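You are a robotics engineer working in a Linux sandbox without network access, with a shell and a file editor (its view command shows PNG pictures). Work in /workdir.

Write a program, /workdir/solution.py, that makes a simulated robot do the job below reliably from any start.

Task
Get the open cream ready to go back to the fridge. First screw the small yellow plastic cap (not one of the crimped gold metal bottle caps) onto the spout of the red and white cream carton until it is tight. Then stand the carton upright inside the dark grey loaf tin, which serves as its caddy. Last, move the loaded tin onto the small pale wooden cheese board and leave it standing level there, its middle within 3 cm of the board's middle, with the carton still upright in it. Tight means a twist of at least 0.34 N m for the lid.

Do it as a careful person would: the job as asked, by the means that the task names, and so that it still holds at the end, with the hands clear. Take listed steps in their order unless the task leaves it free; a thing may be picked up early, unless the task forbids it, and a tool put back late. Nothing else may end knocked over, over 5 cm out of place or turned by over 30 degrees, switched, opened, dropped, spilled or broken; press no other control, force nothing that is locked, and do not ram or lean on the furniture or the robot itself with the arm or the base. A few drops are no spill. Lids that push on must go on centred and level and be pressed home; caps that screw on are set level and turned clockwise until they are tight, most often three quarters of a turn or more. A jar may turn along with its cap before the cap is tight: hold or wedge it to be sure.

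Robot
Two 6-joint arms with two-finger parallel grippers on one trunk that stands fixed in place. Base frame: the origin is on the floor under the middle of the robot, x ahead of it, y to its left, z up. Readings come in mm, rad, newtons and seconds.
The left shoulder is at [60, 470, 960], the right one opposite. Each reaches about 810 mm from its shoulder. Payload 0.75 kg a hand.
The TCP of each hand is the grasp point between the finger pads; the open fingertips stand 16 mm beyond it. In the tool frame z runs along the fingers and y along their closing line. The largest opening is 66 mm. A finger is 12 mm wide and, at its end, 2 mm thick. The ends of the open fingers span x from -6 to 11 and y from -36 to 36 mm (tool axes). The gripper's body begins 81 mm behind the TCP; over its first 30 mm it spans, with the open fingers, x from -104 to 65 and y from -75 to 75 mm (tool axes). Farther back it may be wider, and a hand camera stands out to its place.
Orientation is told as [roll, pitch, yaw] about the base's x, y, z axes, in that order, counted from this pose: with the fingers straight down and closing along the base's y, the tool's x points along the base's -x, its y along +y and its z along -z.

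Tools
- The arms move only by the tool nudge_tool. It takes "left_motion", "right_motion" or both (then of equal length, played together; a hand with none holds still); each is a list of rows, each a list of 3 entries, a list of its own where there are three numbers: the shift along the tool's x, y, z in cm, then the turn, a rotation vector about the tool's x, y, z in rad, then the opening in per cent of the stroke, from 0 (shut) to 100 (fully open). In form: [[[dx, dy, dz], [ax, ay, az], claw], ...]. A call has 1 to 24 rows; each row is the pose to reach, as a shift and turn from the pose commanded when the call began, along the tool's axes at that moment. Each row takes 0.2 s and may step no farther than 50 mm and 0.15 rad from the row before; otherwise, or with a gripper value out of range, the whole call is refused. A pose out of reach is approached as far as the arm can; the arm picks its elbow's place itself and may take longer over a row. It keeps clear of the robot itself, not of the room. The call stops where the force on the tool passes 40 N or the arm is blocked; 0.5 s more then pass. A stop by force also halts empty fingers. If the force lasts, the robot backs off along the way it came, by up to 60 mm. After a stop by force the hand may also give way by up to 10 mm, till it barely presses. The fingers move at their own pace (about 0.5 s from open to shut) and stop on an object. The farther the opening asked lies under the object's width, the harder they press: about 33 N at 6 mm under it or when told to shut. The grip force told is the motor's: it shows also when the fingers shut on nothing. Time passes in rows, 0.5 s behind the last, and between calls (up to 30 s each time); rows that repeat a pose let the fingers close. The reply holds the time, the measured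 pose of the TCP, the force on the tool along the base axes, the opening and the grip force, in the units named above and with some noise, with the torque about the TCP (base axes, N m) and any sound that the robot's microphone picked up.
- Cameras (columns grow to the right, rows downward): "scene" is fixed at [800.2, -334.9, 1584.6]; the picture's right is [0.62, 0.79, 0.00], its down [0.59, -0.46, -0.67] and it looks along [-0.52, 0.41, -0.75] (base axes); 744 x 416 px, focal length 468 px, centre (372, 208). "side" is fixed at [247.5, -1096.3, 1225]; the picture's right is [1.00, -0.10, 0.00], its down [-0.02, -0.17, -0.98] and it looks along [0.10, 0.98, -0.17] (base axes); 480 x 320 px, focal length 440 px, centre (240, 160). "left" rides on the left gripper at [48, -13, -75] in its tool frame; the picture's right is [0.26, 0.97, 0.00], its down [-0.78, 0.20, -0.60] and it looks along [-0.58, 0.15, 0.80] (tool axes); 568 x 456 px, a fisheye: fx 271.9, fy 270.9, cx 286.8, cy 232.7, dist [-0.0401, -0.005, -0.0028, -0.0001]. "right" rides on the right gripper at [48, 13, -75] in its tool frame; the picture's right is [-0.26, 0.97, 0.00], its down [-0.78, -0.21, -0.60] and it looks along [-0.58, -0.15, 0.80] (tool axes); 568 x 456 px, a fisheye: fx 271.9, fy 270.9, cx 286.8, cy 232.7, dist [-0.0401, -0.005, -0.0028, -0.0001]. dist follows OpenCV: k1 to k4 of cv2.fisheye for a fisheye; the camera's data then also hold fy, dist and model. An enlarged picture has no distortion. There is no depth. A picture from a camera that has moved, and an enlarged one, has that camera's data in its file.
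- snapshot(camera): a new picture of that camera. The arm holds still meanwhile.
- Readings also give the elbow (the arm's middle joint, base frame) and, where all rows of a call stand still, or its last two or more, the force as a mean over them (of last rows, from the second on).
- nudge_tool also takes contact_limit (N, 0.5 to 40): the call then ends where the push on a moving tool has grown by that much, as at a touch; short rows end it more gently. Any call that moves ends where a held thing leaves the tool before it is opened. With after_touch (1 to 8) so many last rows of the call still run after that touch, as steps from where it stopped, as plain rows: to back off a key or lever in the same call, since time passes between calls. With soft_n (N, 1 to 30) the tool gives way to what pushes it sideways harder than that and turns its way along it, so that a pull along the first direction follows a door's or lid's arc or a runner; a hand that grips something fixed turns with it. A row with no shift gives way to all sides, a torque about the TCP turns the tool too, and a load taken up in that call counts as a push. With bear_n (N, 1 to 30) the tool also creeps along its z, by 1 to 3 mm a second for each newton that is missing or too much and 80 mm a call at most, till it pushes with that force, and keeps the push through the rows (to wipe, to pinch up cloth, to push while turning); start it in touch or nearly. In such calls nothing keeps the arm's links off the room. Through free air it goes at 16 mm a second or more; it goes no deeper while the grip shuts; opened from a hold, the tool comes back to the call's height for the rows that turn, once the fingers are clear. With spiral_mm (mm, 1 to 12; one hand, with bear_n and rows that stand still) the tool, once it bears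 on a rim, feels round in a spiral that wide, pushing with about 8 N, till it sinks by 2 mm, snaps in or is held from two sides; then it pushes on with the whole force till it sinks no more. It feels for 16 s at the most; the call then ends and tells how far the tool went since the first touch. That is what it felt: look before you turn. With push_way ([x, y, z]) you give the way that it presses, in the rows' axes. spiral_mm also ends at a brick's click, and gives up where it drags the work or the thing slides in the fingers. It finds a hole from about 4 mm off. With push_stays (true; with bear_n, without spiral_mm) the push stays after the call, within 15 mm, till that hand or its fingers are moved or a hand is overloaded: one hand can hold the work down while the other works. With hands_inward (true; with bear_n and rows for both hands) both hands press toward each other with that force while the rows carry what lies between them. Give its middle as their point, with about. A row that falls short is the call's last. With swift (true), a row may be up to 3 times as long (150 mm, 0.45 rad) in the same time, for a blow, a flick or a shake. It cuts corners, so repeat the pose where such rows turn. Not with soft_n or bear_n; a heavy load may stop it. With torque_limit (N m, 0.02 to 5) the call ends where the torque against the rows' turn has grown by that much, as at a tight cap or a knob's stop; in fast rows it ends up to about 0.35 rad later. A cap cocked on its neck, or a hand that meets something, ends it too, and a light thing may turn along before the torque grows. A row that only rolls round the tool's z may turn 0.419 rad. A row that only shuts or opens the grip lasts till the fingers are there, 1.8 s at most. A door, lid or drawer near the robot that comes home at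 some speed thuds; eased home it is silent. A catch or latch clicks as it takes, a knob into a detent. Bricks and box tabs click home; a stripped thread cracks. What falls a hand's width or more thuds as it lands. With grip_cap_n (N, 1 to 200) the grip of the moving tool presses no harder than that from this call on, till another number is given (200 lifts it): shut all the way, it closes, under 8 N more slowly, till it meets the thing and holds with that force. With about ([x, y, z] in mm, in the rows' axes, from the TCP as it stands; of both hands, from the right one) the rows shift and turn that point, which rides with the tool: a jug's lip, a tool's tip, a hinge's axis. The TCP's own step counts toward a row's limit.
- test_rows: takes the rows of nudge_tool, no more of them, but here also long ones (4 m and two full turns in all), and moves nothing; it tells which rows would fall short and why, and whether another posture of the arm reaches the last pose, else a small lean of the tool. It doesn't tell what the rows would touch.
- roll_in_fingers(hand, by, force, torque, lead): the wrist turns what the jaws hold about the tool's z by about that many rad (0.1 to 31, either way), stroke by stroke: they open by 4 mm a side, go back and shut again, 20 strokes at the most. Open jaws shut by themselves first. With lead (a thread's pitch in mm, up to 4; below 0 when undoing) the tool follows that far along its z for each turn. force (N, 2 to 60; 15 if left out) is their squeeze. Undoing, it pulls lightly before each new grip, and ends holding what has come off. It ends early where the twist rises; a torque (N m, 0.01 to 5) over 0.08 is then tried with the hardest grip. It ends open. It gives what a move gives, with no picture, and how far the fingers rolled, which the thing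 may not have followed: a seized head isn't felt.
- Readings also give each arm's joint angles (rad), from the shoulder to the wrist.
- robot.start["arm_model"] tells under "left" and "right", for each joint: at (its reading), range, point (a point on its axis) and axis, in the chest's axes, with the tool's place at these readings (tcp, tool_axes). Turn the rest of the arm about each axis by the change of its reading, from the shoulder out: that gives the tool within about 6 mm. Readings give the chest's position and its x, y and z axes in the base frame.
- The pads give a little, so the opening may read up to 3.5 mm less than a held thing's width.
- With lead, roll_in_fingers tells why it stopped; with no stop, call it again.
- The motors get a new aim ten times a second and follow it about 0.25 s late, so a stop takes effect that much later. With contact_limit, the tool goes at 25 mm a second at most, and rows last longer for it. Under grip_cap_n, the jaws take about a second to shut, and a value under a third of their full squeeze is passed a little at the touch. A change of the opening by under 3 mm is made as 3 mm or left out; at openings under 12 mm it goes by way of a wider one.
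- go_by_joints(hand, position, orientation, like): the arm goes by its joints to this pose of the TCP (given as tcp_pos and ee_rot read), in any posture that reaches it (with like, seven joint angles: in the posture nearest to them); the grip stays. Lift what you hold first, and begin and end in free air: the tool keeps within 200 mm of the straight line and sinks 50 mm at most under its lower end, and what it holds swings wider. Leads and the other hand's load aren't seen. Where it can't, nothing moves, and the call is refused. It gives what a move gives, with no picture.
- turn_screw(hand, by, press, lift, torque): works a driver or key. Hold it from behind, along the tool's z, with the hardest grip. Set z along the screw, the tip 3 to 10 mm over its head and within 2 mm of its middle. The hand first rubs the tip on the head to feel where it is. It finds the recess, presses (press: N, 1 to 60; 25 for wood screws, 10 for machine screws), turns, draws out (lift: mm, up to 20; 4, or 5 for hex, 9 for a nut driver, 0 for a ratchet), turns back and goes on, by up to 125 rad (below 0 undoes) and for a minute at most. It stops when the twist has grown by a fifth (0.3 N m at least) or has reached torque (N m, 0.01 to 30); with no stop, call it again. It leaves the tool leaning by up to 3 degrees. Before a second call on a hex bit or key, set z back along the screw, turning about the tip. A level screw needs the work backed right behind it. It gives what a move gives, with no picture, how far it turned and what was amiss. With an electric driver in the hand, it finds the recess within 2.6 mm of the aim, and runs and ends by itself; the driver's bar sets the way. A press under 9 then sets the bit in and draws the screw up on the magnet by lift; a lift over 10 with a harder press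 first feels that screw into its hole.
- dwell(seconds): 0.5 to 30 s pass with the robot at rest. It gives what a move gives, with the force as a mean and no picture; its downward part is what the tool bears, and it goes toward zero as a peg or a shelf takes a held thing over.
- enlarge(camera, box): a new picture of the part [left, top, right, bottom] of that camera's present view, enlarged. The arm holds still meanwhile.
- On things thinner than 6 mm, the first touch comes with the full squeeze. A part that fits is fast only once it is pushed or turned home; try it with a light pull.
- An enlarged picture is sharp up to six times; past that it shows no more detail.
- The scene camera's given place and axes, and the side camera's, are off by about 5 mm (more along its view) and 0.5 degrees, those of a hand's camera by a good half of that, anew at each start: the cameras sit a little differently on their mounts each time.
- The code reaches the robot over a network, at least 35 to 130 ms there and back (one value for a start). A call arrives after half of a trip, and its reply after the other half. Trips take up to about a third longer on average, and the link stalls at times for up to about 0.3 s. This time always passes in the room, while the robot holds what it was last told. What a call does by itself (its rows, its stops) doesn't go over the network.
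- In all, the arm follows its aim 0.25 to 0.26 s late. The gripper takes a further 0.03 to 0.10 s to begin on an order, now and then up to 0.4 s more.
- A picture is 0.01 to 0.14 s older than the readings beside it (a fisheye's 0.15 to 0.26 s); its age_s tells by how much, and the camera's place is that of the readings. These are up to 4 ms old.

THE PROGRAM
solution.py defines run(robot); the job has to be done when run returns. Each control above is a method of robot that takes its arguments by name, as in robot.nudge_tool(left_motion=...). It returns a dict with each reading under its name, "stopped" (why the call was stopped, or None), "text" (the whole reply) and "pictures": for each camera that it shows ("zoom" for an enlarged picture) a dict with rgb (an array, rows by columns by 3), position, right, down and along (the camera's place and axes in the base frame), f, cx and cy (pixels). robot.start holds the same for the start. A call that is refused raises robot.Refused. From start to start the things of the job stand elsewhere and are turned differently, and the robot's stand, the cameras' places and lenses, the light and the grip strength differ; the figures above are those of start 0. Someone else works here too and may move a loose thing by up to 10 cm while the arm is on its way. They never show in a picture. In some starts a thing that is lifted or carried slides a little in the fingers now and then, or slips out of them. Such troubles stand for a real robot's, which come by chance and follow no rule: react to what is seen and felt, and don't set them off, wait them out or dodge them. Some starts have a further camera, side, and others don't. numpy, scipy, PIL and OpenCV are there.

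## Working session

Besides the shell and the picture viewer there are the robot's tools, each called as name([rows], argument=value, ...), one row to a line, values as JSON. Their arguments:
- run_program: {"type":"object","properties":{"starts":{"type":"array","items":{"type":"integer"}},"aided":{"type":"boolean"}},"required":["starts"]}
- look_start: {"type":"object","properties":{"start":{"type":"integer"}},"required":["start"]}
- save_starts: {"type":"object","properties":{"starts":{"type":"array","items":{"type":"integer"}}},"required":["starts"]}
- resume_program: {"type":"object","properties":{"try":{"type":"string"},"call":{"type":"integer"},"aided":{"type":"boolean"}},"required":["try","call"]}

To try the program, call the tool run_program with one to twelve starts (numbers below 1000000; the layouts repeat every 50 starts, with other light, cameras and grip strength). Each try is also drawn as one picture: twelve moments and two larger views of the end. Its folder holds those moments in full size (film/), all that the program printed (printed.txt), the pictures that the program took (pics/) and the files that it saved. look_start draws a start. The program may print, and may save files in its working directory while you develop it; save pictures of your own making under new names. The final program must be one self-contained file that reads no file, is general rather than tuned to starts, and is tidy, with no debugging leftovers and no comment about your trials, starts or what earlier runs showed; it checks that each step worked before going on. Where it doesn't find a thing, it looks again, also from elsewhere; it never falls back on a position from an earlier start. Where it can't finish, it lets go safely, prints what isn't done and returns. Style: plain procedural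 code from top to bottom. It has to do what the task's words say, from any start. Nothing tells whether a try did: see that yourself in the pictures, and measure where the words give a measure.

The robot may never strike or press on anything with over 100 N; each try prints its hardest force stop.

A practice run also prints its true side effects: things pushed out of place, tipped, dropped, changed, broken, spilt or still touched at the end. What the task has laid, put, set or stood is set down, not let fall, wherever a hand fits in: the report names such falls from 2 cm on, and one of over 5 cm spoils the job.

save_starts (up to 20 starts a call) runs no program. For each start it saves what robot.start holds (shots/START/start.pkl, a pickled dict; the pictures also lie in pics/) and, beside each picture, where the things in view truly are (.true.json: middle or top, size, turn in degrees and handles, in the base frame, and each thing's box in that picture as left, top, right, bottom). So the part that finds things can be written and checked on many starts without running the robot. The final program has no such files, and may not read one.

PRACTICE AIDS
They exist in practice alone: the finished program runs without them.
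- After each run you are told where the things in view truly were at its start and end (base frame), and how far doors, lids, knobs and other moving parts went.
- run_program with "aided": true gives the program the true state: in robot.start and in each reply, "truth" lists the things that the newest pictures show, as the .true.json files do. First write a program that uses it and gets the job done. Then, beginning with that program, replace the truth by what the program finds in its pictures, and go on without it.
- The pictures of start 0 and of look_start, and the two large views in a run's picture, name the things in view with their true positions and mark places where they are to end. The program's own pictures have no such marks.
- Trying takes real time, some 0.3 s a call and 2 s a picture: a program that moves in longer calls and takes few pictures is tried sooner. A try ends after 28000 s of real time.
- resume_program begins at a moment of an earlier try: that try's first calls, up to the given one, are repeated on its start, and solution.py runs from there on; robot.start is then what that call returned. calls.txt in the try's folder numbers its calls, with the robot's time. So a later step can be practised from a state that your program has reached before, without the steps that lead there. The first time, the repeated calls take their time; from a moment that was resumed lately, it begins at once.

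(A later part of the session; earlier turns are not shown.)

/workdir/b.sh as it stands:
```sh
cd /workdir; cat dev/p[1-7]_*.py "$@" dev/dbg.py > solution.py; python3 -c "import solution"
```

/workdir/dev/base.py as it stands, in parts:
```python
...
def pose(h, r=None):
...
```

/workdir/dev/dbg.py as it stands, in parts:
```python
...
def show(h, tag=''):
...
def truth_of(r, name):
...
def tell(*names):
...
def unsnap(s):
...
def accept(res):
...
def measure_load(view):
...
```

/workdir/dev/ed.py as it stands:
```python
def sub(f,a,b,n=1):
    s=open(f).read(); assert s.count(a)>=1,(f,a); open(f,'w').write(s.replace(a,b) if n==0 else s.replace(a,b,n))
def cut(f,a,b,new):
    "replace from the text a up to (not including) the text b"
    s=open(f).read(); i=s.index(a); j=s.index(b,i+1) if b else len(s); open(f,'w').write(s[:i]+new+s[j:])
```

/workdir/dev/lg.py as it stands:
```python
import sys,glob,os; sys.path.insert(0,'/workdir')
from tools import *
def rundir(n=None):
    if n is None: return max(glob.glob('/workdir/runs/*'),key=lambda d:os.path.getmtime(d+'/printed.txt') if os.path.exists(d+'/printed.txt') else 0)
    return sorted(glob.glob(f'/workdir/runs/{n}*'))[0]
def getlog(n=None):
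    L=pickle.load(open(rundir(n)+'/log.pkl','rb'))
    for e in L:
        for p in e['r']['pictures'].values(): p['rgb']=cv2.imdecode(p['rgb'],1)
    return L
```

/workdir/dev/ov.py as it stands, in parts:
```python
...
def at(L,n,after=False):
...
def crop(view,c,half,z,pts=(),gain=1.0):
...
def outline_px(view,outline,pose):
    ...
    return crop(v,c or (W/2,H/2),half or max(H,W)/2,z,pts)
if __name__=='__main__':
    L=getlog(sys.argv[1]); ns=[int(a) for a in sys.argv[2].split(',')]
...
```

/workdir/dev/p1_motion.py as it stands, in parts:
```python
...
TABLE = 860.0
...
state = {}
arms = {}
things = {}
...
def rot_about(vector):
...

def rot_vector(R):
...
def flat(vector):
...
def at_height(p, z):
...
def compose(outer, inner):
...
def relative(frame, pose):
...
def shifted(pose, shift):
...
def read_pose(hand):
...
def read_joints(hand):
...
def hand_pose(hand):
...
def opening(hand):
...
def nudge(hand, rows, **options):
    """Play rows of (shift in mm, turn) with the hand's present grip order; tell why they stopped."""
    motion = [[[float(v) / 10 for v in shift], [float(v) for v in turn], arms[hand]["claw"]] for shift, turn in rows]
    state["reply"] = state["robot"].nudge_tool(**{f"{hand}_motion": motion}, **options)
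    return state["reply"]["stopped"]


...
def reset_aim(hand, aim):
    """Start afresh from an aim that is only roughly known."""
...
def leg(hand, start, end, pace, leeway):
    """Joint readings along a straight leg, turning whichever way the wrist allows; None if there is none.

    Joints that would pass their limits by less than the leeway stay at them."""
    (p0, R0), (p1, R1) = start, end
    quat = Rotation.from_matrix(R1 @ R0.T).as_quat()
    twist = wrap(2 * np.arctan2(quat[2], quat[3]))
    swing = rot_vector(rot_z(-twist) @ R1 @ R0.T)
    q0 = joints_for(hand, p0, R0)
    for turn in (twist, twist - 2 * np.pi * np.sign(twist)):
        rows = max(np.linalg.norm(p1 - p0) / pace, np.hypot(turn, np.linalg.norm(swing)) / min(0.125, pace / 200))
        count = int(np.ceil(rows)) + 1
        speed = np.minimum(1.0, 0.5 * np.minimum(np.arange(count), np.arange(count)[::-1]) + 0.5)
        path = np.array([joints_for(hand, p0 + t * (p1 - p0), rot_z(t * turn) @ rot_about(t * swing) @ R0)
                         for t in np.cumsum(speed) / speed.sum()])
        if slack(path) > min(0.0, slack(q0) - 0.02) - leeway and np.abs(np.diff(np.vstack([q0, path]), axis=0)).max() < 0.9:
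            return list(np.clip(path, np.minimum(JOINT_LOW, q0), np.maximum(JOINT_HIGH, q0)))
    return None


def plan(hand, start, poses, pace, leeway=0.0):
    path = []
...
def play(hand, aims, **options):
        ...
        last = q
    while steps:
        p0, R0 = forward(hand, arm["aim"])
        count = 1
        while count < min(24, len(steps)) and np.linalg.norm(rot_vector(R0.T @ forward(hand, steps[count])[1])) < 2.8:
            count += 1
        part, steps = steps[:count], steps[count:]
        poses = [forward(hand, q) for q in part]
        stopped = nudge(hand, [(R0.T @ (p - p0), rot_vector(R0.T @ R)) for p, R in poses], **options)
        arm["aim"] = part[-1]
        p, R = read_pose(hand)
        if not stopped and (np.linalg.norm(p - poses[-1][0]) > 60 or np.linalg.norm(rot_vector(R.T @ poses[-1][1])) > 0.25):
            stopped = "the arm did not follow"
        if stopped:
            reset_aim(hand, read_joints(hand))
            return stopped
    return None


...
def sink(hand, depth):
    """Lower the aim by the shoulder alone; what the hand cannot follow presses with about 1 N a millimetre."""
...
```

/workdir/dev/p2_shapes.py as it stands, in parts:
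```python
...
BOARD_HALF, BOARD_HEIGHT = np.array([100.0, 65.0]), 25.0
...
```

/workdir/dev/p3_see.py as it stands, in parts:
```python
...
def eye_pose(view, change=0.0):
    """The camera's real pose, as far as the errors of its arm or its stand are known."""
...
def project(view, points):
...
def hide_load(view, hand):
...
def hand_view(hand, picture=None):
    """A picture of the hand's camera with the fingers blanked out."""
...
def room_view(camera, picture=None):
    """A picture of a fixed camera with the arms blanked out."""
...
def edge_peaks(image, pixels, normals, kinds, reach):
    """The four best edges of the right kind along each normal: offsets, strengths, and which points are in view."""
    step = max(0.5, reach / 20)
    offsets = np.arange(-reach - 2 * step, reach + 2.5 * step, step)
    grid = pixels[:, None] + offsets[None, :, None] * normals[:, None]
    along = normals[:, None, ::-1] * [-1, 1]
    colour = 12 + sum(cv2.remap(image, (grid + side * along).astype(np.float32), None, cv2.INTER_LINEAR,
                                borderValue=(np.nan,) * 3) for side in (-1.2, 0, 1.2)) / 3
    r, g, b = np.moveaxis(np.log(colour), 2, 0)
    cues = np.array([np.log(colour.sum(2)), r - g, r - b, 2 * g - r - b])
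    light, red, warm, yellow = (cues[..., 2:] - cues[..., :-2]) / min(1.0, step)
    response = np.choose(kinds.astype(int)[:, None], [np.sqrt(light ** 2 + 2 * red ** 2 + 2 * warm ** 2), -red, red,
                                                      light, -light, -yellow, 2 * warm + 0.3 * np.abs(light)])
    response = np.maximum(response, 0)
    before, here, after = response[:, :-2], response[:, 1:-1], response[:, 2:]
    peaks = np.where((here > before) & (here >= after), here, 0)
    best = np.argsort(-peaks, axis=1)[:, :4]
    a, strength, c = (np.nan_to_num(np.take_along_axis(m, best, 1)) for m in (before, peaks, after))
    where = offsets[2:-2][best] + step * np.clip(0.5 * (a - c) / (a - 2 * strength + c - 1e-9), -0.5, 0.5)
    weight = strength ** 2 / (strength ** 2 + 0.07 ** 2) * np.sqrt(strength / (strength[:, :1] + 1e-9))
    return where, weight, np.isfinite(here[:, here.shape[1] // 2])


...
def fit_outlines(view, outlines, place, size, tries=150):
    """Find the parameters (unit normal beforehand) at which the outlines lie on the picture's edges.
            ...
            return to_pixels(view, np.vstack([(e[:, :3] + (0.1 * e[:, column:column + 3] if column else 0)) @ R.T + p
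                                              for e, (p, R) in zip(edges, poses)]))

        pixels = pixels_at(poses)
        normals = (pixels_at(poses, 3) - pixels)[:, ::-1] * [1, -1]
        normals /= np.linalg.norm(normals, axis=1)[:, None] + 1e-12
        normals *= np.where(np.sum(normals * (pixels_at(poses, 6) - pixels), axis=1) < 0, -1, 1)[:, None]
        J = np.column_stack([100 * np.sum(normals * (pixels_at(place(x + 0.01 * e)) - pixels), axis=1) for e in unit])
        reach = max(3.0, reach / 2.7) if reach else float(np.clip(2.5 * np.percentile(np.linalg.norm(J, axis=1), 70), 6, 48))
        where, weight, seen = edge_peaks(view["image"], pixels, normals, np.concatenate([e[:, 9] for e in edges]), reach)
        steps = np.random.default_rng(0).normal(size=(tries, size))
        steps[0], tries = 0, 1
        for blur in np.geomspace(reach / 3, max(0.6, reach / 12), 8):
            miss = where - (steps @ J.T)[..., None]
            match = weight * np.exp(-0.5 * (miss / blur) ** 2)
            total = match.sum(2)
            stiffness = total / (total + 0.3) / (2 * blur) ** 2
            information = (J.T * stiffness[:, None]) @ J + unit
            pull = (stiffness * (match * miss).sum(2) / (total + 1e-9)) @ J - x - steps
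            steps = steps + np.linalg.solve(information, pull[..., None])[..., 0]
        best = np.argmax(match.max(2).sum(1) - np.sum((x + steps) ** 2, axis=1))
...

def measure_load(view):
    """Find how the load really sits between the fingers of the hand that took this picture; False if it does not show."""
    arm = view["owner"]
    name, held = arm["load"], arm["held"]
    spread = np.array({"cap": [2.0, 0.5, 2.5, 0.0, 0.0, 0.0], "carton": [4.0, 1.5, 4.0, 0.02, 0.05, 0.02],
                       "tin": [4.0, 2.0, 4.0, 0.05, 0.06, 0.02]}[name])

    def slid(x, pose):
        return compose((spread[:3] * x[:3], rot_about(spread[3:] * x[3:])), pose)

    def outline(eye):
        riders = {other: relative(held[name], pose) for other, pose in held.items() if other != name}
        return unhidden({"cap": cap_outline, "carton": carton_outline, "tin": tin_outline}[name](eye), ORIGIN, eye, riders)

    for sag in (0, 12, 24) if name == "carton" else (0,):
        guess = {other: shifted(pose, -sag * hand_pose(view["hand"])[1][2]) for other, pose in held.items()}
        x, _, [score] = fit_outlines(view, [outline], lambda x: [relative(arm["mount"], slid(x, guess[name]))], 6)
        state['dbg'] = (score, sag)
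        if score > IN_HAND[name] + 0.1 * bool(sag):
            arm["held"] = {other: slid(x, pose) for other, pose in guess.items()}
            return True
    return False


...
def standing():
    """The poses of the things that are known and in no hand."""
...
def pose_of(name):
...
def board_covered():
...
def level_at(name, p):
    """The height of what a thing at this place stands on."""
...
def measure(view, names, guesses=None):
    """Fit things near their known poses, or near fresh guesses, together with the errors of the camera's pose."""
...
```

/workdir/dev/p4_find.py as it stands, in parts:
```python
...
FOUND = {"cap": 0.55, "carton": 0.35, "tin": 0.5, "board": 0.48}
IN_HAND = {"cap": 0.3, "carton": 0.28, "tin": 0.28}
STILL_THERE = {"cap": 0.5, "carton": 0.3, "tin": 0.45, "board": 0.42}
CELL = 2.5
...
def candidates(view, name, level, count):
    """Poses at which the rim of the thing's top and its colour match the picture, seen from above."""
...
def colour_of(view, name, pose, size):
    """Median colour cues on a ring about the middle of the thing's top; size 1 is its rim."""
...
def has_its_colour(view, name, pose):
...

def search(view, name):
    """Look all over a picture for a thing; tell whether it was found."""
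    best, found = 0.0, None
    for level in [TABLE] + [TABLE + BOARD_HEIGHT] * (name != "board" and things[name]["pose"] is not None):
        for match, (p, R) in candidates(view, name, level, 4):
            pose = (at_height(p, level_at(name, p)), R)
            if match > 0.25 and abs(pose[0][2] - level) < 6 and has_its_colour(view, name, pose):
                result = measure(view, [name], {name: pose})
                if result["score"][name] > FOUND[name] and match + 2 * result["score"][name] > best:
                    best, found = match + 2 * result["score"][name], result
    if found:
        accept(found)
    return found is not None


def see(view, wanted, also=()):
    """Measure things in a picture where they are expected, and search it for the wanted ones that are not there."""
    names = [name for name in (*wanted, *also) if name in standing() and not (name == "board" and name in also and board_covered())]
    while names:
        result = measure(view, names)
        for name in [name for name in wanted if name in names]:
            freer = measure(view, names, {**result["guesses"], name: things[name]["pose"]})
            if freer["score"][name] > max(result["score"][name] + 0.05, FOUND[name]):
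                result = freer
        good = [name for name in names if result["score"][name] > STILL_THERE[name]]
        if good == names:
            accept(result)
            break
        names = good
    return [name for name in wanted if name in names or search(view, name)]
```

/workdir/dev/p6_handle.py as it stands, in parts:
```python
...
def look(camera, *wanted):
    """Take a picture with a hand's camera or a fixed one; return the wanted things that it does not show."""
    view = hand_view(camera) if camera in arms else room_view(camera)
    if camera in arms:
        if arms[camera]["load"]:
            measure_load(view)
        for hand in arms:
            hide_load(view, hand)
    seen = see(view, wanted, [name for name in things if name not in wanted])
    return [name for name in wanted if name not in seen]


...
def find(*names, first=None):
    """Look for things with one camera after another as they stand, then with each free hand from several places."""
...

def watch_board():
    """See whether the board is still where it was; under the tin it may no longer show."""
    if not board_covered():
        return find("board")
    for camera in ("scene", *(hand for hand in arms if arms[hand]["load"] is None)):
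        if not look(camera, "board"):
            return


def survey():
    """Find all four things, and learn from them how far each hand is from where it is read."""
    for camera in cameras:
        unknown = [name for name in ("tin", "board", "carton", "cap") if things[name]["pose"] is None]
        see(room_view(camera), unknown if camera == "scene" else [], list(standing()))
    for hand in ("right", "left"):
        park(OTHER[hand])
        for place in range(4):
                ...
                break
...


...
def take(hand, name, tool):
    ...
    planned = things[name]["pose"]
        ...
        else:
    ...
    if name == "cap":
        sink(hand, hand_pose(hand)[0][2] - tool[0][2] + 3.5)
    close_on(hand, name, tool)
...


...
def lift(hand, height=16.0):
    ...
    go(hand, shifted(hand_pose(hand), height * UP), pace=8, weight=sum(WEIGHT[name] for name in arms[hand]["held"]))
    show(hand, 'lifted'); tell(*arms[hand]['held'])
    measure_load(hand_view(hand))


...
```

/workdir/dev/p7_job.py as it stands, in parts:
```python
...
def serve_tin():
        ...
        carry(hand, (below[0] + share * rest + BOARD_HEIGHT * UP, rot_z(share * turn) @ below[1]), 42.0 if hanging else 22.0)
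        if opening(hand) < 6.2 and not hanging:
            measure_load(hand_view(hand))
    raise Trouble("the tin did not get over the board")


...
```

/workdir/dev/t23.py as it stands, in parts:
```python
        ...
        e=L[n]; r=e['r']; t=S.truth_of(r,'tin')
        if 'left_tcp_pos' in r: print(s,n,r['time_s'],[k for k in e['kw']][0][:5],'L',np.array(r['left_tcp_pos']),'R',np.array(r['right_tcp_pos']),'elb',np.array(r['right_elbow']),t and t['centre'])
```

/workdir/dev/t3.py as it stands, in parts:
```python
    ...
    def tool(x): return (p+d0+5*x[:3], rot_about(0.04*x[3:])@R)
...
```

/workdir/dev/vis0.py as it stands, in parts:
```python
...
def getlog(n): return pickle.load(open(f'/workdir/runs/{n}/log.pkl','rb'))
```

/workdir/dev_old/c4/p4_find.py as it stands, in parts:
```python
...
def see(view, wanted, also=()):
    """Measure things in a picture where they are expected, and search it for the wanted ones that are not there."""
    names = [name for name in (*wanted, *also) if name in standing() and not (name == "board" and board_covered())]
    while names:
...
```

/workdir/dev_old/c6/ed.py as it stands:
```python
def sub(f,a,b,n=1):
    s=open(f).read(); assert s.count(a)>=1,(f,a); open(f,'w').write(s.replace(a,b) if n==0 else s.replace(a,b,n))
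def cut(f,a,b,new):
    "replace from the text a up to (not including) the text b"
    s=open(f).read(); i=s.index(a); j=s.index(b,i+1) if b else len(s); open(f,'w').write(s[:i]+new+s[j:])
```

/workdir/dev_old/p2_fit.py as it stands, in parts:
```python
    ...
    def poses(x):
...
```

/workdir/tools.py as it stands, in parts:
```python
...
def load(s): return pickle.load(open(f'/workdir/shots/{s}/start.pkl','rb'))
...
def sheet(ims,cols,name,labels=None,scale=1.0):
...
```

View /workdir/v/a.jpg

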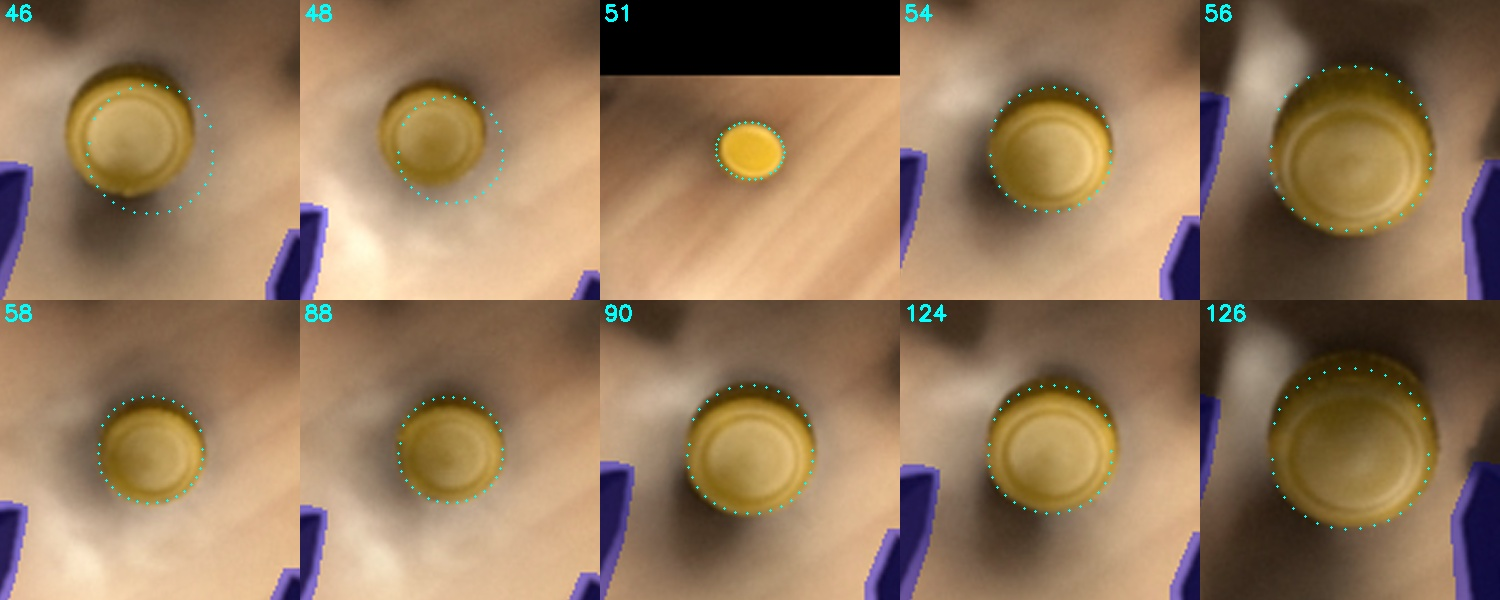

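```bash
cd /workdir; cat > dev/mkset.py <<'E'
"collect pictures with the state before them"
import sys; sys.path.insert(0,'/workdir'); sys.path.insert(0,'/workdir/dev')
import pickle,glob,os,numpy as np
out=[]
for d in sorted(sum([glob.glob(f'runs/{a}*') for a in sys.argv[1:]],[])):
    try: L=pickle.load(open(d+'/log.pkl','rb'))
    except Exception: continue
    last=None
    for e in L:
        if 'left_opening' in e['r']: last={k:v for k,v in e['r'].items() if k not in('pictures','truth','text')}
        if e['name']=='snapshot' and e['n']<(60 if d.endswith('start19') else 230):
            out.append(dict(run=d[5:],n=e['n'],cam=e['kw']['camera'],pic=e['r']['pictures'][e['kw']['camera']],snap=e['snap'],reply=last,truth=e['r'].get('truth',[])))
pickle.dump(out,open('/tmp/set.pkl','wb')); print(len(out))
E
python3 dev/mkset.py 023 026 030
cat > dev/ds.py <<'E'
import sys; sys.path.insert(0,'/workdir'); sys.path.insert(0,'/workdir/dev')
from ov import *
SET=pickle.load(open('/tmp/set.pkl','rb'))
class RB: n=0; last={}
S.say=lambda *a:None; S.accept=S._accept
def view_of(e):
    S.unsnap(e['snap']); S.state['reply']=e['reply']; S.state['robot']=RB
    pic=dict(e['pic'],rgb=cv2.imdecode(e['pic']['rgb'],1)); c=e['cam']
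    return S.hand_view(c,pic) if c in S.arms else S.room_view(c,pic)
def true_of(e,name): return S.truth_of(e,name)
def pmap(f,items):
    import multiprocessing as mp
    cv2.setNumThreads(1)
    with mp.Pool(2) as p: return p.map(f,items,4)
E
cat > dev/t34.py <<'E'
from ds import *
def near_cap(e):
    s=e['snap']; t=true_of(e,'cap')
    if e['cam']!='left' or not t or s['things']['cap']['pose'] is None or s['arms']['left']['load'] or t['centre'][2]>870: return False
    return np.linalg.norm(np.array(e['reply']['left_tcp_pos'])-t['centre'])<125
E=[e for e in SET if near_cap(e)]
E=[e for e in E if not (e['run']=='030_start51' and 60<e['n']<120) and not (e['run']=='030_start19' and e['n']>25)]
def one(e):
    v=view_of(e); best=None
    for g in ({},{'cap':S.things['cap']['pose']}):
        r=S.measure(v,['cap'],g)
        if best is None or r['score']['cap']>best['score']['cap']+0.05: best=r
    S.accept(best); p=S.things['cap']['pose'][0]; rel=S.relative(S.hand_pose('left'),S.things['cap']['pose'])[0]
    neg=0
    for d in ((30,0),(-30,0),(0,30),(0,-30)):
        neg=max(neg,S.measure(v,['cap'],{'cap':(p+[*d,0],np.eye(3))})['score']['cap']*1)
    return best['score']['cap'],rel,neg
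if __name__=='__main__':
    R=pmap(one,E); sc=np.array([r[0] for r in R])
    print(len(E),'scores pct',np.percentile(sc,[0,5,10,25,50,75]),'neg',np.sort([r[2] for r in R])[-12:])
    print([(e['run'][1:].replace('start',''),e['n'],round(r[0],2)) for e,r in zip(E,R) if r[0]<0.58])
E
cd dev; time python3 t34.py
```

```text
1927
98 scores pct [0.23 0.32 0.47 0.6  0.67 0.72] neg [0.08 0.08 0.09 0.09 0.09 0.09 0.1  0.1  0.11 0.11 0.12 0.12]
[('23_1', 48, 0.55), ('23_10', 50, 0.52), ('23_6', 48, 0.54), ('26_0', 34, 0.47), ('26_0', 36, 0.44), ('26_15', 34, 0.51), ('26_3', 34, 0.51), ('26_9', 50, 0.56), ('30_19', 10, 0.31), ('30_19', 12, 0.28), ('30_19', 15, 0.32), ('30_19', 17, 0.23), ('30_19', 20, 0.33), ('30_19', 22, 0.31), ('30_19', 25, 0.31), ('30_51', 46, 0.56), ('30_51', 48, 0.53), ('30_51', 56, 0.49), ('30_51', 58, 0.44), ('30_51', 120, 0.47), ('30_51', 124, 0.53), ('30_51', 126, 0.51)]
real	0m6.847s
user	0m10.633s
sys	0m0.277s
```

```bash
cd /workdir/dev; cat > /tmp/e1.py <<'E'
import sys; sys.path.insert(0,'.')
from ed import *
sub('p3_see.py','''    return where, weight, np.isfinite(here[:, here.shape[1] // 2])''','''    burnt = (colour[..., 0].min(1) > 258) & (weight[:, 0] < 0.5)
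    return where, weight, np.isfinite(here[:, here.shape[1] // 2]) & ~burnt''')
sub('p3_see.py','''and which points are in view."""''','''and which points show.

    Points do not show where they are hidden, or where the light burns the picture out."""''')
sub('p3_see.py','''        for blur in np.geomspace(reach / 3, max(0.6, reach / 12), 8):''','''        for blur in np.geomspace(reach / 3, max(fine, reach / 12), 8):''')
sub('p3_see.py','''        reach = max(3.0, reach / 2.7) if reach''','''        fine = max(0.6, 0.45 * view["focal"][0] / min(np.linalg.norm(p) for p, _ in poses))
        reach = max(5 * fine, reach / 2.7) if reach''')
E
python3 /tmp/e1.py; cd ..; sh b.sh; cd dev; python3 t34.py
cat > t35.py <<'E'
from t34 import *
ims=[];lab=[]
for e in E:
    if (e['run'][1:].replace('start',''),e['n']) in [('26_0',34),('26_0',36),('30_19',10),('30_19',12),('30_19',15),('30_19',17),('30_51',46),('30_51',56),('30_51',58),('30_51',126)]:
        s=one(e)[0]; v=view_of(e); one(e); pose=S.things['cap']['pose']; v['owner']=S.arms['left']
        ims.append(crop(v,S.project(v,pose[0]+5*S.UP),50,3,outline_px(v,S.cap_outline,pose))); lab.append('%d %.2f'%(e['n'],s))
sheet(ims,5,'a.jpg',lab)
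E
python3 t35.py
```

```text
98 scores pct [0.46 0.58 0.62 0.69 0.78 0.81] neg [0.13 0.13 0.13 0.13 0.13 0.14 0.14 0.16 0.17 0.17 0.18 0.18]
[('26_0', 34, 0.47), ('26_0', 36, 0.49), ('30_19', 17, 0.58), ('30_51', 48, 0.53), ('30_51', 58, 0.46), ('30_51', 126, 0.57)]
```

View /workdir/v/a.jpg

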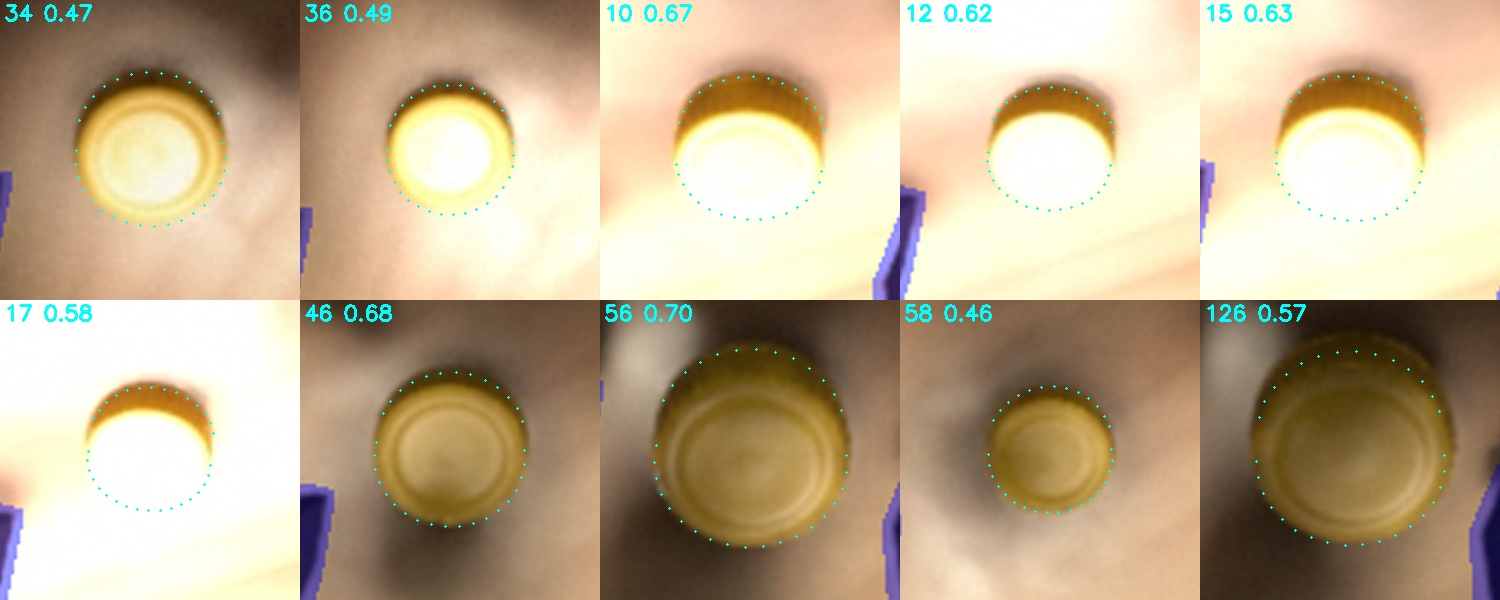

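```bash
cd /workdir; sed -n '/#146\]/,/#155\]/p' runs/030_start12/trace.txt | cut -c1-170 | head -16; cat > dev/t36.py <<'E'
import sys; sys.path.insert(0,'/workdir/dev')
from ov import *
L=getlog(sys.argv[1]); ns=[int(a) for a in sys.argv[2].split(',')]; ims=[]
for n in ns:
    v=at(L,n,True); pts=[]
    for name,t in S.things.items():
        if S.pose_of(name) is not None: pts+=list(outline_px(v,t['outline'],S.pose_of(name)))
    H,W=v['rgb'].shape[:2]; im=crop(v,(W/2,W/2),W/2,500/W,pts)[:int(500*456/568)]; ims.append(im)
sheet(ims,3,'a.jpg',ns)
E
python3 dev/t36.py 030_start12 73,74,77,79,149,152
```

```text
[235 #146]   seen scene board [526.3   1. ] 90 q0.67 e[ 1.3 11. ]
[237 #147] over [455.1 -22.9 956.1] r p [454.1 -22.7 954.7] F [-14.  -11.  -11.1] M [0.18, 0.14, -0.17] o 4.20 g 32.70 q5 119.33 
[237 #147]    TRUE cap [498, 40, 1042] y-56 t0 carton [498, 39, 978] y180 t0 tin [509, -20, 943] y90 t0 board [525, -10, 872] y90 t0
[237 #148]   load tin 0.32 moved [ 0.2 -0.1 -0. ] [0.1 0.2 0. ] tilt [ 0.1 -0. ]
[237 #149]   seen scene board [526.3   1.4] 90 q0.44 e[ 1.3 11.4]
[240 #150] over [471.3  -1.2 956. ] r p [470.5  -1.5 954.2] F [-12.9 -12.2 -11.8] M [0.19, 0.13, -0.16] o 4.20 g 33.00 q5 122.53 
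[240 #150]    TRUE cap [516, 61, 1042] y-56 t0 carton [516, 60, 977] y179 t0 tin [526, 1, 942] y90 t0 board [525, -10, 872] y90 t0
[240 #151]   load tin 0.34 moved [ 0.1 -0.1 -0.1] [ 0.2 -0.   0. ] tilt [ 0.4 -0.1]
[240 #152]   seen scene board [ 288.  -305.9] 90 q0.67 e[-237.  -295.9]
[240 #153] STOPPED stopped in row 4 (right hand): the force on the tool passed its limit at 40 N (the readings are from after the stop); the commanded pose is now the me
[242 #154] STOPPED stopped in row 6 (right hand): the force on the tool passed its limit at 40 N (the readings are from after the stop); the commanded pose is now the me
[244 #155] STOPPED stopped in row 6 (right hand): the force on the tool passed its limit at 40 N (the readings are from after the stop); the commanded pose is now the me
```

View /workdir/v/a.jpg

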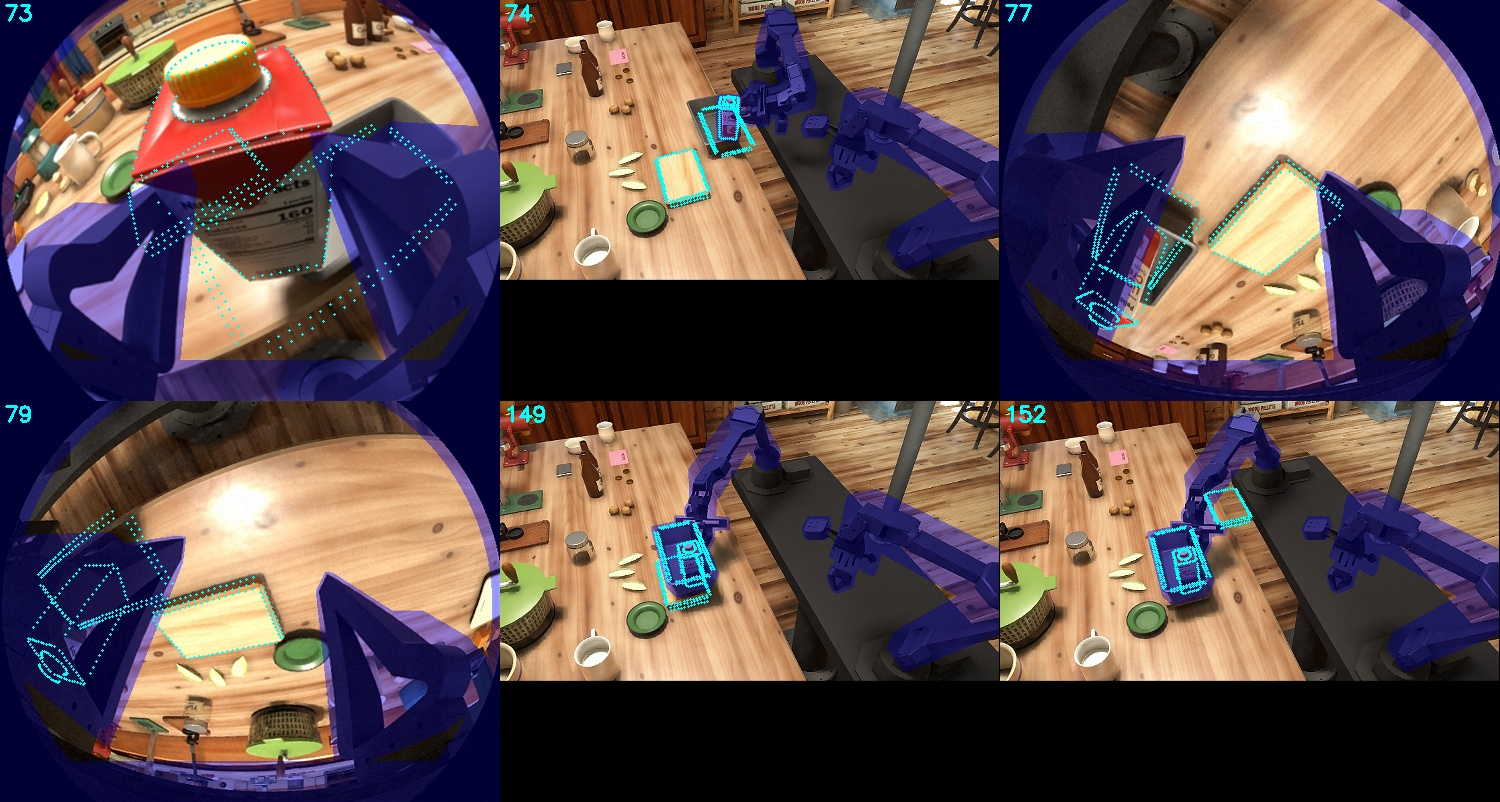

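```bash
cd /workdir; cat > dev/t37.py <<'E'
from ds import *
ims=[];lab=[]
for run,n in [('030_start55',95),('030_start55',107),('030_start18',91),('030_start13',99),('030_start60',109),('030_start16',90)]:
    e=[e for e in SET if e['run']==run and e['n']==n][0]; v=view_of(e); S.measure_load(v); pts=[]
    for name in ('tin','carton'): pts+=list(outline_px(v,S.things[name]['outline'],S.pose_of(name)))
    ims.append(crop(v,(284,284),284,500/568,pts)[:400]); lab.append('%s %.2f'%(run[9:],S.state['dbg'][0]))
sheet(ims,3,'a.jpg',lab)
E
cd dev; python3 t37.py
```

```text
(no output)
```

View /workdir/v/a.jpg

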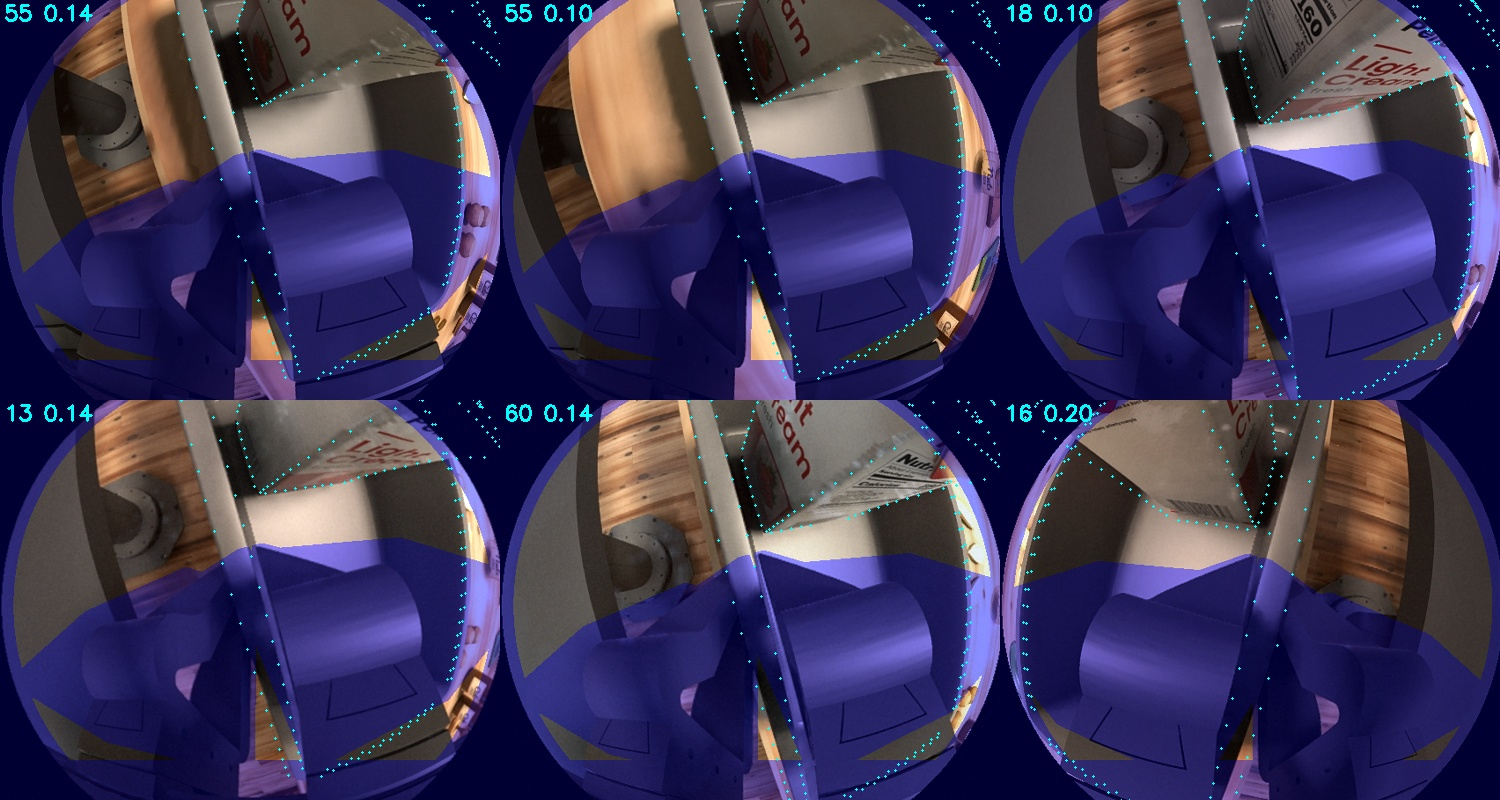

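```bash
cd /workdir/dev; cat > /tmp/e1.py <<'E'
import sys; sys.path.insert(0,'.')
from ed import *
cut('p3_see.py','def measure_load','\n\n# -----','''def measure_load(view):
    """Find how the cap or the carton really sits in the hand that took this picture; False if it does not show."""
    arm = view["owner"]
    name = arm["load"]
    outline, sags, spread = {"cap": (cap_outline, [0], np.array([2.0, 0.5, 2.5, 0.0, 0.0, 0.0])),
                             "carton": (carton_outline, [0, 12, 24], np.array([4.0, 1.5, 4.0, 0.02, 0.05, 0.02]))}[name]
    for sag in sags:
        guess = shifted(arm["held"][name], -sag * hand_pose(view["hand"])[1][2])

        def slid(x):
            return compose((spread[:3] * x[:3], rot_about(spread[3:] * x[3:])), guess)

        x, _, [score] = fit_outlines(view, [outline], lambda x: [relative(arm["mount"], slid(x))], 6)
        state['dbg'] = (score, sag)
        if score > IN_HAND[name] + 0.1 * bool(sag):
            arm["held"] = {name: slid(x)}
            return True
    return False
''')
sub('p4_find.py','IN_HAND = {"cap": 0.3, "carton": 0.28, "tin": 0.28}','IN_HAND = {"cap": 0.3, "carton": 0.28}')
sub('p4_find.py','STILL_THERE = {"cap": 0.5,','STILL_THERE = {"cap": 0.38,')
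sub('p6_handle.py','''        if arms[camera]["load"]:
            measure_load(view)''','''        if arms[camera]["load"] in IN_HAND:
            measure_load(view)''')
sub('p6_handle.py','''tell(*arms[hand]['held'])
    measure_load(hand_view(hand))''','''tell(*arms[hand]['held'])
    if arms[hand]["load"] in IN_HAND:
        measure_load(hand_view(hand))''')
sub('p7_job.py','''        if opening(hand) < 6.2 and not hanging:
            measure_load(hand_view(hand))
''','')
cut('p4_find.py','def search','def see','''def could_be_at(name, p):
    """The board is never carried, so it stays near its place; under the tin only a clear move of it counts."""
    if name != "board":
        return True
    return p[0] > 360 and (things[name]["pose"] is None or 25 * board_covered() <= flat(p - things[name]["pose"][0]) < 140)


def search(view, name):
    """Look all over a picture for a thing; tell whether it was found."""
    best, found, least = 0.0, None, FOUND[name] + 0.12 * (name == "board" and board_covered())
    for level in [TABLE] + [TABLE + BOARD_HEIGHT] * (name != "board" and things[name]["pose"] is not None):
        for match, (p, R) in candidates(view, name, level, 4):
            pose = (at_height(p, level_at(name, p)), R)
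            if match > 0.25 and abs(pose[0][2] - level) < 6 and could_be_at(name, p) and has_its_colour(view, name, pose):
                result = measure(view, [name], {name: pose})
                if result["score"][name] > least and match + 2 * result["score"][name] > best:
                    best, found = match + 2 * result["score"][name], result
    if found:
        accept(found)
    return found is not None


''')
sub('p4_find.py','''not (name == "board" and name in also and board_covered())]''','''not (name == "board" and board_covered())]''')
cut('p6_handle.py','def watch_board','def survey','''def watch_board():
    """See whether the board is still where it was; under the tin it shows only if it has been moved."""
    if board_covered():
        look("scene", "board")
    else:
        find("board")


''')
sub('p1_motion.py','''    return state["reply"]["stopped"]
''','''    if state["reply"]["stopped"]:
        reset_aim(hand, read_joints(hand))
    return state["reply"]["stopped"]
''')
cut('p1_motion.py','        stopped = nudge(hand, [(R0.T','    return None\n\n\ndef move','''        arm["aim"] = part[-1]
        stopped = nudge(hand, [(R0.T @ (p - p0), rot_vector(R0.T @ R)) for p, R in poses], **options)
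        if stopped:
            return stopped
        p, R = read_pose(hand)
        if np.linalg.norm(p - poses[-1][0]) > 60 or np.linalg.norm(rot_vector(R.T @ poses[-1][1])) > 0.25:
            reset_aim(hand, read_joints(hand))
            return "the arm did not follow"
''')
sub('p6_handle.py','sink(hand, hand_pose(hand)[0][2] - tool[0][2] + 3.5)','sink(hand, min(hand_pose(hand)[0][2] - tool[0][2], 3.0) + 3.5)')
E
python3 /tmp/e1.py; cd ..; sh b.sh; cd dev; cat > t38.py <<'E'
"regression: see() with the thing known (tracking), displaced (moved by someone) and unknown"
from ds import *
import collections
mode=sys.argv[1]; step=int(sys.argv[2]); names=sys.argv[3].split(',') if len(sys.argv)>3 else list(S.NAMES)
def one(e):
    out=[]
    for name in names:
        v=view_of(e); t=true_of(e,name)
        if name not in S.standing(): continue
        if e['cam'] in S.arms:
            for h in S.arms: S.hide_load(v,h)
        known=S.things[name]['pose']; ref=np.array(t['centre'][:2]) if t else known[0][:2]
        cov=name=='board' and S.board_covered()
        if mode=='unknown':
            if cov or e['cam']=='side': continue
            S.things[name]['pose']=None
        if mode=='moved':
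            a=e['n']*2.4; S.things[name]['pose']=S.shifted(known,(40+e['n']*7%60)*np.array([np.cos(a),np.sin(a),0]))
        ok=S.see(v,[name],[n for n in S.things if n!=name]); err=S.flat(S.things[name]['pose'][0][:2]-ref) if ok else None
        out.append((name+('*' if cov else ''),e['cam'] if e['cam'] not in S.arms else 'hand',bool(t),err,e['run'][1:].replace('start',''),e['n']))
    return out
R=sum(pmap(one,[e for e in SET if not(e['run']=='030_start12' and e['n']>151)][::step]),[])
for key in sorted({r[:2] for r in R}):
    r=[x for x in R if x[:2]==key]; bad=[x for x in r if x[3] is not None and x[3]>14]
    print(key,'n',len(r),'in view',sum(x[2] for x in r),'found',sum(x[3] is not None for x in r),'wrong',[(x[4],x[5],int(x[3])) for x in bad][:12],len(bad))
E
time python3 t38.py track 2; time python3 t38.py unknown 4
```

```text
Still running in the background as job /tmp/bash_jobs.1000/8fe21754f6b9 (pid 2639).
```

```bash
cat /tmp/bash_jobs.1000/8fe21754f6b9/stdout /tmp/bash_jobs.1000/8fe21754f6b9/stderr | cut -c1-400; top -bn1 | head -12; free -m
```

```text
('board', 'hand') n 575 in view 575 found 272 wrong [('23_11', 62, 96), ('26_15', 98, 134), ('30_18', 84, 22)] 3
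('board', 'scene') n 160 in view 160 found 154 wrong [] 0
('board', 'side') n 15 in view 15 found 13 wrong [] 0
('board*', 'hand') n 65 in view 65 found 0 wrong [] 0
('board*', 'scene') n 87 in view 87 found 0 wrong [] 0
('cap', 'hand') n 227 in view 227 found 136 wrong [('23_13', 12, 399)] 1
('cap', 'scene') n 19 in view 19 found 18 wrong [] 0
('cap', 'side') n 15 in view 14 found 14 wrong [] 0
('carton', 'hand') n 301 in view 301 found 212 wrong [('30_18', 118, 19)] 1
('carton', 'scene') n 105 in view 105 found 77 wrong [] 0
('carton', 'side') n 19 in view 19 found 18 wrong [('23_13', 2, 18), ('26_13', 2, 18)] 2
('tin', 'hand') n 546 in view 546 found 184 wrong [('23_11', 12, 618), ('23_11', 55, 605), ('23_4', 38, 522), ('23_4', 43, 528), ('23_8', 39, 499), ('23_9', 11, 47), ('23_9', 225, 568), ('26_12', 25, 490), ('26_13', 82, 592), ('26_13', 179, 589), ('26_18', 27, 625), ('26_18', 47, 520)] 18
('tin', 'scene') n 128 in view 128 found 121 wrong [] 0
('tin', 'side') n 19 in view 19 found 17 wrong [('23_13', 2, 23), ('26_13', 2, 23)] 2

real	16m36.637s
user	32m41.004s
sys	0m9.230s
top - 03:56:34 up  1:48,  0 users,  load average: 2.26, 2.48, 2.08
Tasks: 83 total, 3 running, 80 sleep, 0 d-sleep, 0 stopped, 0 zombie
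%Cpu(s): 95.2 us,  2.4 sy,  0.0 ni,  0.0 id,  0.0 wa,  0.0 hi,  0.0 si,  2.4 st 
MiB Mem :   3984.7 total,   2944.2 free,    873.5 used,    390.9 buff/cache     
MiB Swap:      0.0 total,      0.0 free,      0.0 used.   3111.3 avail Mem 

  PID USER      PR  NI    VIRT    RES    SHR S  %CPU  %MEM     TIME+ COMMAND
 2804 agent     20   0  864080 455176  24532 R 113.3  11.2   4:06.70 python3.13
 2805 agent     20   0  895152 482428  24532 R  78.8  11.8   4:07.64 python3.13
    1 root      10 -10   65116  13080  10036 S   0.0   0.3   0:24.39 process_a+
    2 root      20   0       0      0      0 S   0.0   0.0   0:00.00 kthreadd
    3 root      20   0       0      0      0 S   0.0   0.0   0:00.00 pool_work+
               total        used        free      shared  buff/cache   available
Mem:            3984         873        2944          13         390        3111
Swap:              0           0           0
```

```bash
sleep 420; tail -n +16 /tmp/bash_jobs.1000/8fe21754f6b9/stdout | cut -c1-420; cat /tmp/bash_jobs.1000/8fe21754f6b9/rc
```

```text
('board', 'scene') n 84 in view 84 found 78 wrong [] 0
('cap', 'hand') n 115 in view 115 found 50 wrong [('23_13', 12, 399)] 1
('cap', 'scene') n 9 in view 9 found 7 wrong [] 0
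('carton', 'hand') n 150 in view 150 found 83 wrong [('23_8', 10, 103), ('30_13', 5, 15), ('30_19', 25, 267), ('30_19', 45, 331)] 4
('carton', 'scene') n 55 in view 55 found 31 wrong [] 0
('tin', 'hand') n 272 in view 272 found 44 wrong [('23_1', 96, 554), ('23_4', 43, 528), ('23_6', 101, 23), ('26_12', 25, 490), ('26_18', 27, 625), ('26_18', 55, 526), ('30_18', 27, 590), ('30_51', 108, 138), ('30_55', 91, 29), ('30_58', 61, 493), ('30_60', 94, 531)] 11
('tin', 'scene') n 67 in view 67 found 50 wrong [] 0
0
```

```bash
cd /workdir/dev; sed -n 15p /tmp/bash_jobs.1000/8fe21754f6b9/stdout | cut -c1-400; cat > t39.py <<'E'
from ds import *
ims=[];lab=[]
for item in sys.argv[1:]:
    name,run,n=item.split(':'); e=[e for e in SET if e['run']=='0'+run.replace('_','_start') and e['n']==int(n)][0]; v=view_of(e)
    if e['cam'] in S.arms:
        for h in S.arms: S.hide_load(v,h)
    S.things[name]['pose']=None; sc=[]
    acc=S.accept; S.accept=lambda r:(sc.append(r['score'][name]),acc(r)); ok=S.search(v,name); S.accept=acc
    pose=S.things[name]['pose']; W=v['rgb'].shape[1]
    ims.append(crop(v,(W/2,W/2),W/2,375/W,outline_px(v,S.things[name]['outline'],pose) if ok else [])[:300]); lab.append('%s %.2f'%(name,sc[0]) if ok else '-')
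    if ok: print(item,pose[0],'%.2f'%sc[0],{k:round(float(x),2) for k,x in S.colour_of(v,name,pose,0.8 if name=='carton' else .55).items()},'dist',int(np.linalg.norm(S.eye_pose(v)[0]-pose[0])))
sheet(ims,4,'a.jpg',lab)
E
python3 t39.py tin:23_1:96 tin:23_4:43 tin:26_12:25 tin:26_18:27 tin:30_51:108 tin:30_58:61 tin:23_11:12 cap:23_13:12 carton:23_8:10 carton:30_19:25 board:23_11:62 board:26_15:98
```

```text
('board', 'hand') n 283 in view 283 found 105 wrong [('23_0', 18, 33), ('23_11', 62, 96), ('23_5', 78, 48), ('26_15', 52, 50), ('26_15', 98, 134), ('26_2', 42, 55), ('30_12', 51, 43), ('30_12', 105, 49), ('30_12', 115, 66), ('30_17', 78, 66), ('30_18', 84, 22), ('30_55', 83, 45)] 13
tin:23_1:96 [522.51 336.67 860.  ] 0.51 {'red': 0.01, 'grey': -0.09, 'yellow': 0.06, 'light': 6.64} dist 625
tin:23_4:43 [528.4  376.67 860.  ] 0.52 {'red': -0.0, 'grey': -0.01, 'yellow': 0.01, 'light': 6.68} dist 374
tin:26_12:25 [337.74 362.94 860.  ] 0.52 {'red': 0.24, 'grey': -0.52, 'yellow': 0.04, 'light': 6.4} dist 395
tin:26_18:27 [549.23 386.24 860.  ] 0.56 {'red': 0.01, 'grey': -0.1, 'yellow': 0.07, 'light': 6.65} dist 495
tin:30_51:108 [ 364.55 -362.85  860.  ] 0.55 {'red': 0.19, 'grey': -0.34, 'yellow': -0.05, 'light': 4.29} dist 652
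tin:30_58:61 [445.19 399.5  860.  ] 0.54 {'red': 0.17, 'grey': -0.25, 'yellow': -0.08, 'light': 6.44} dist 368
tin:23_11:12 [357.45 429.75 860.  ] 0.58 {'red': 0.18, 'grey': -0.39, 'yellow': 0.03, 'light': 6.5} dist 514
cap:23_13:12 [ 560.79 -194.82  860.  ] 0.60 {'red': 0.11, 'grey': -0.43, 'yellow': 0.21, 'light': 6.52} dist 460
```

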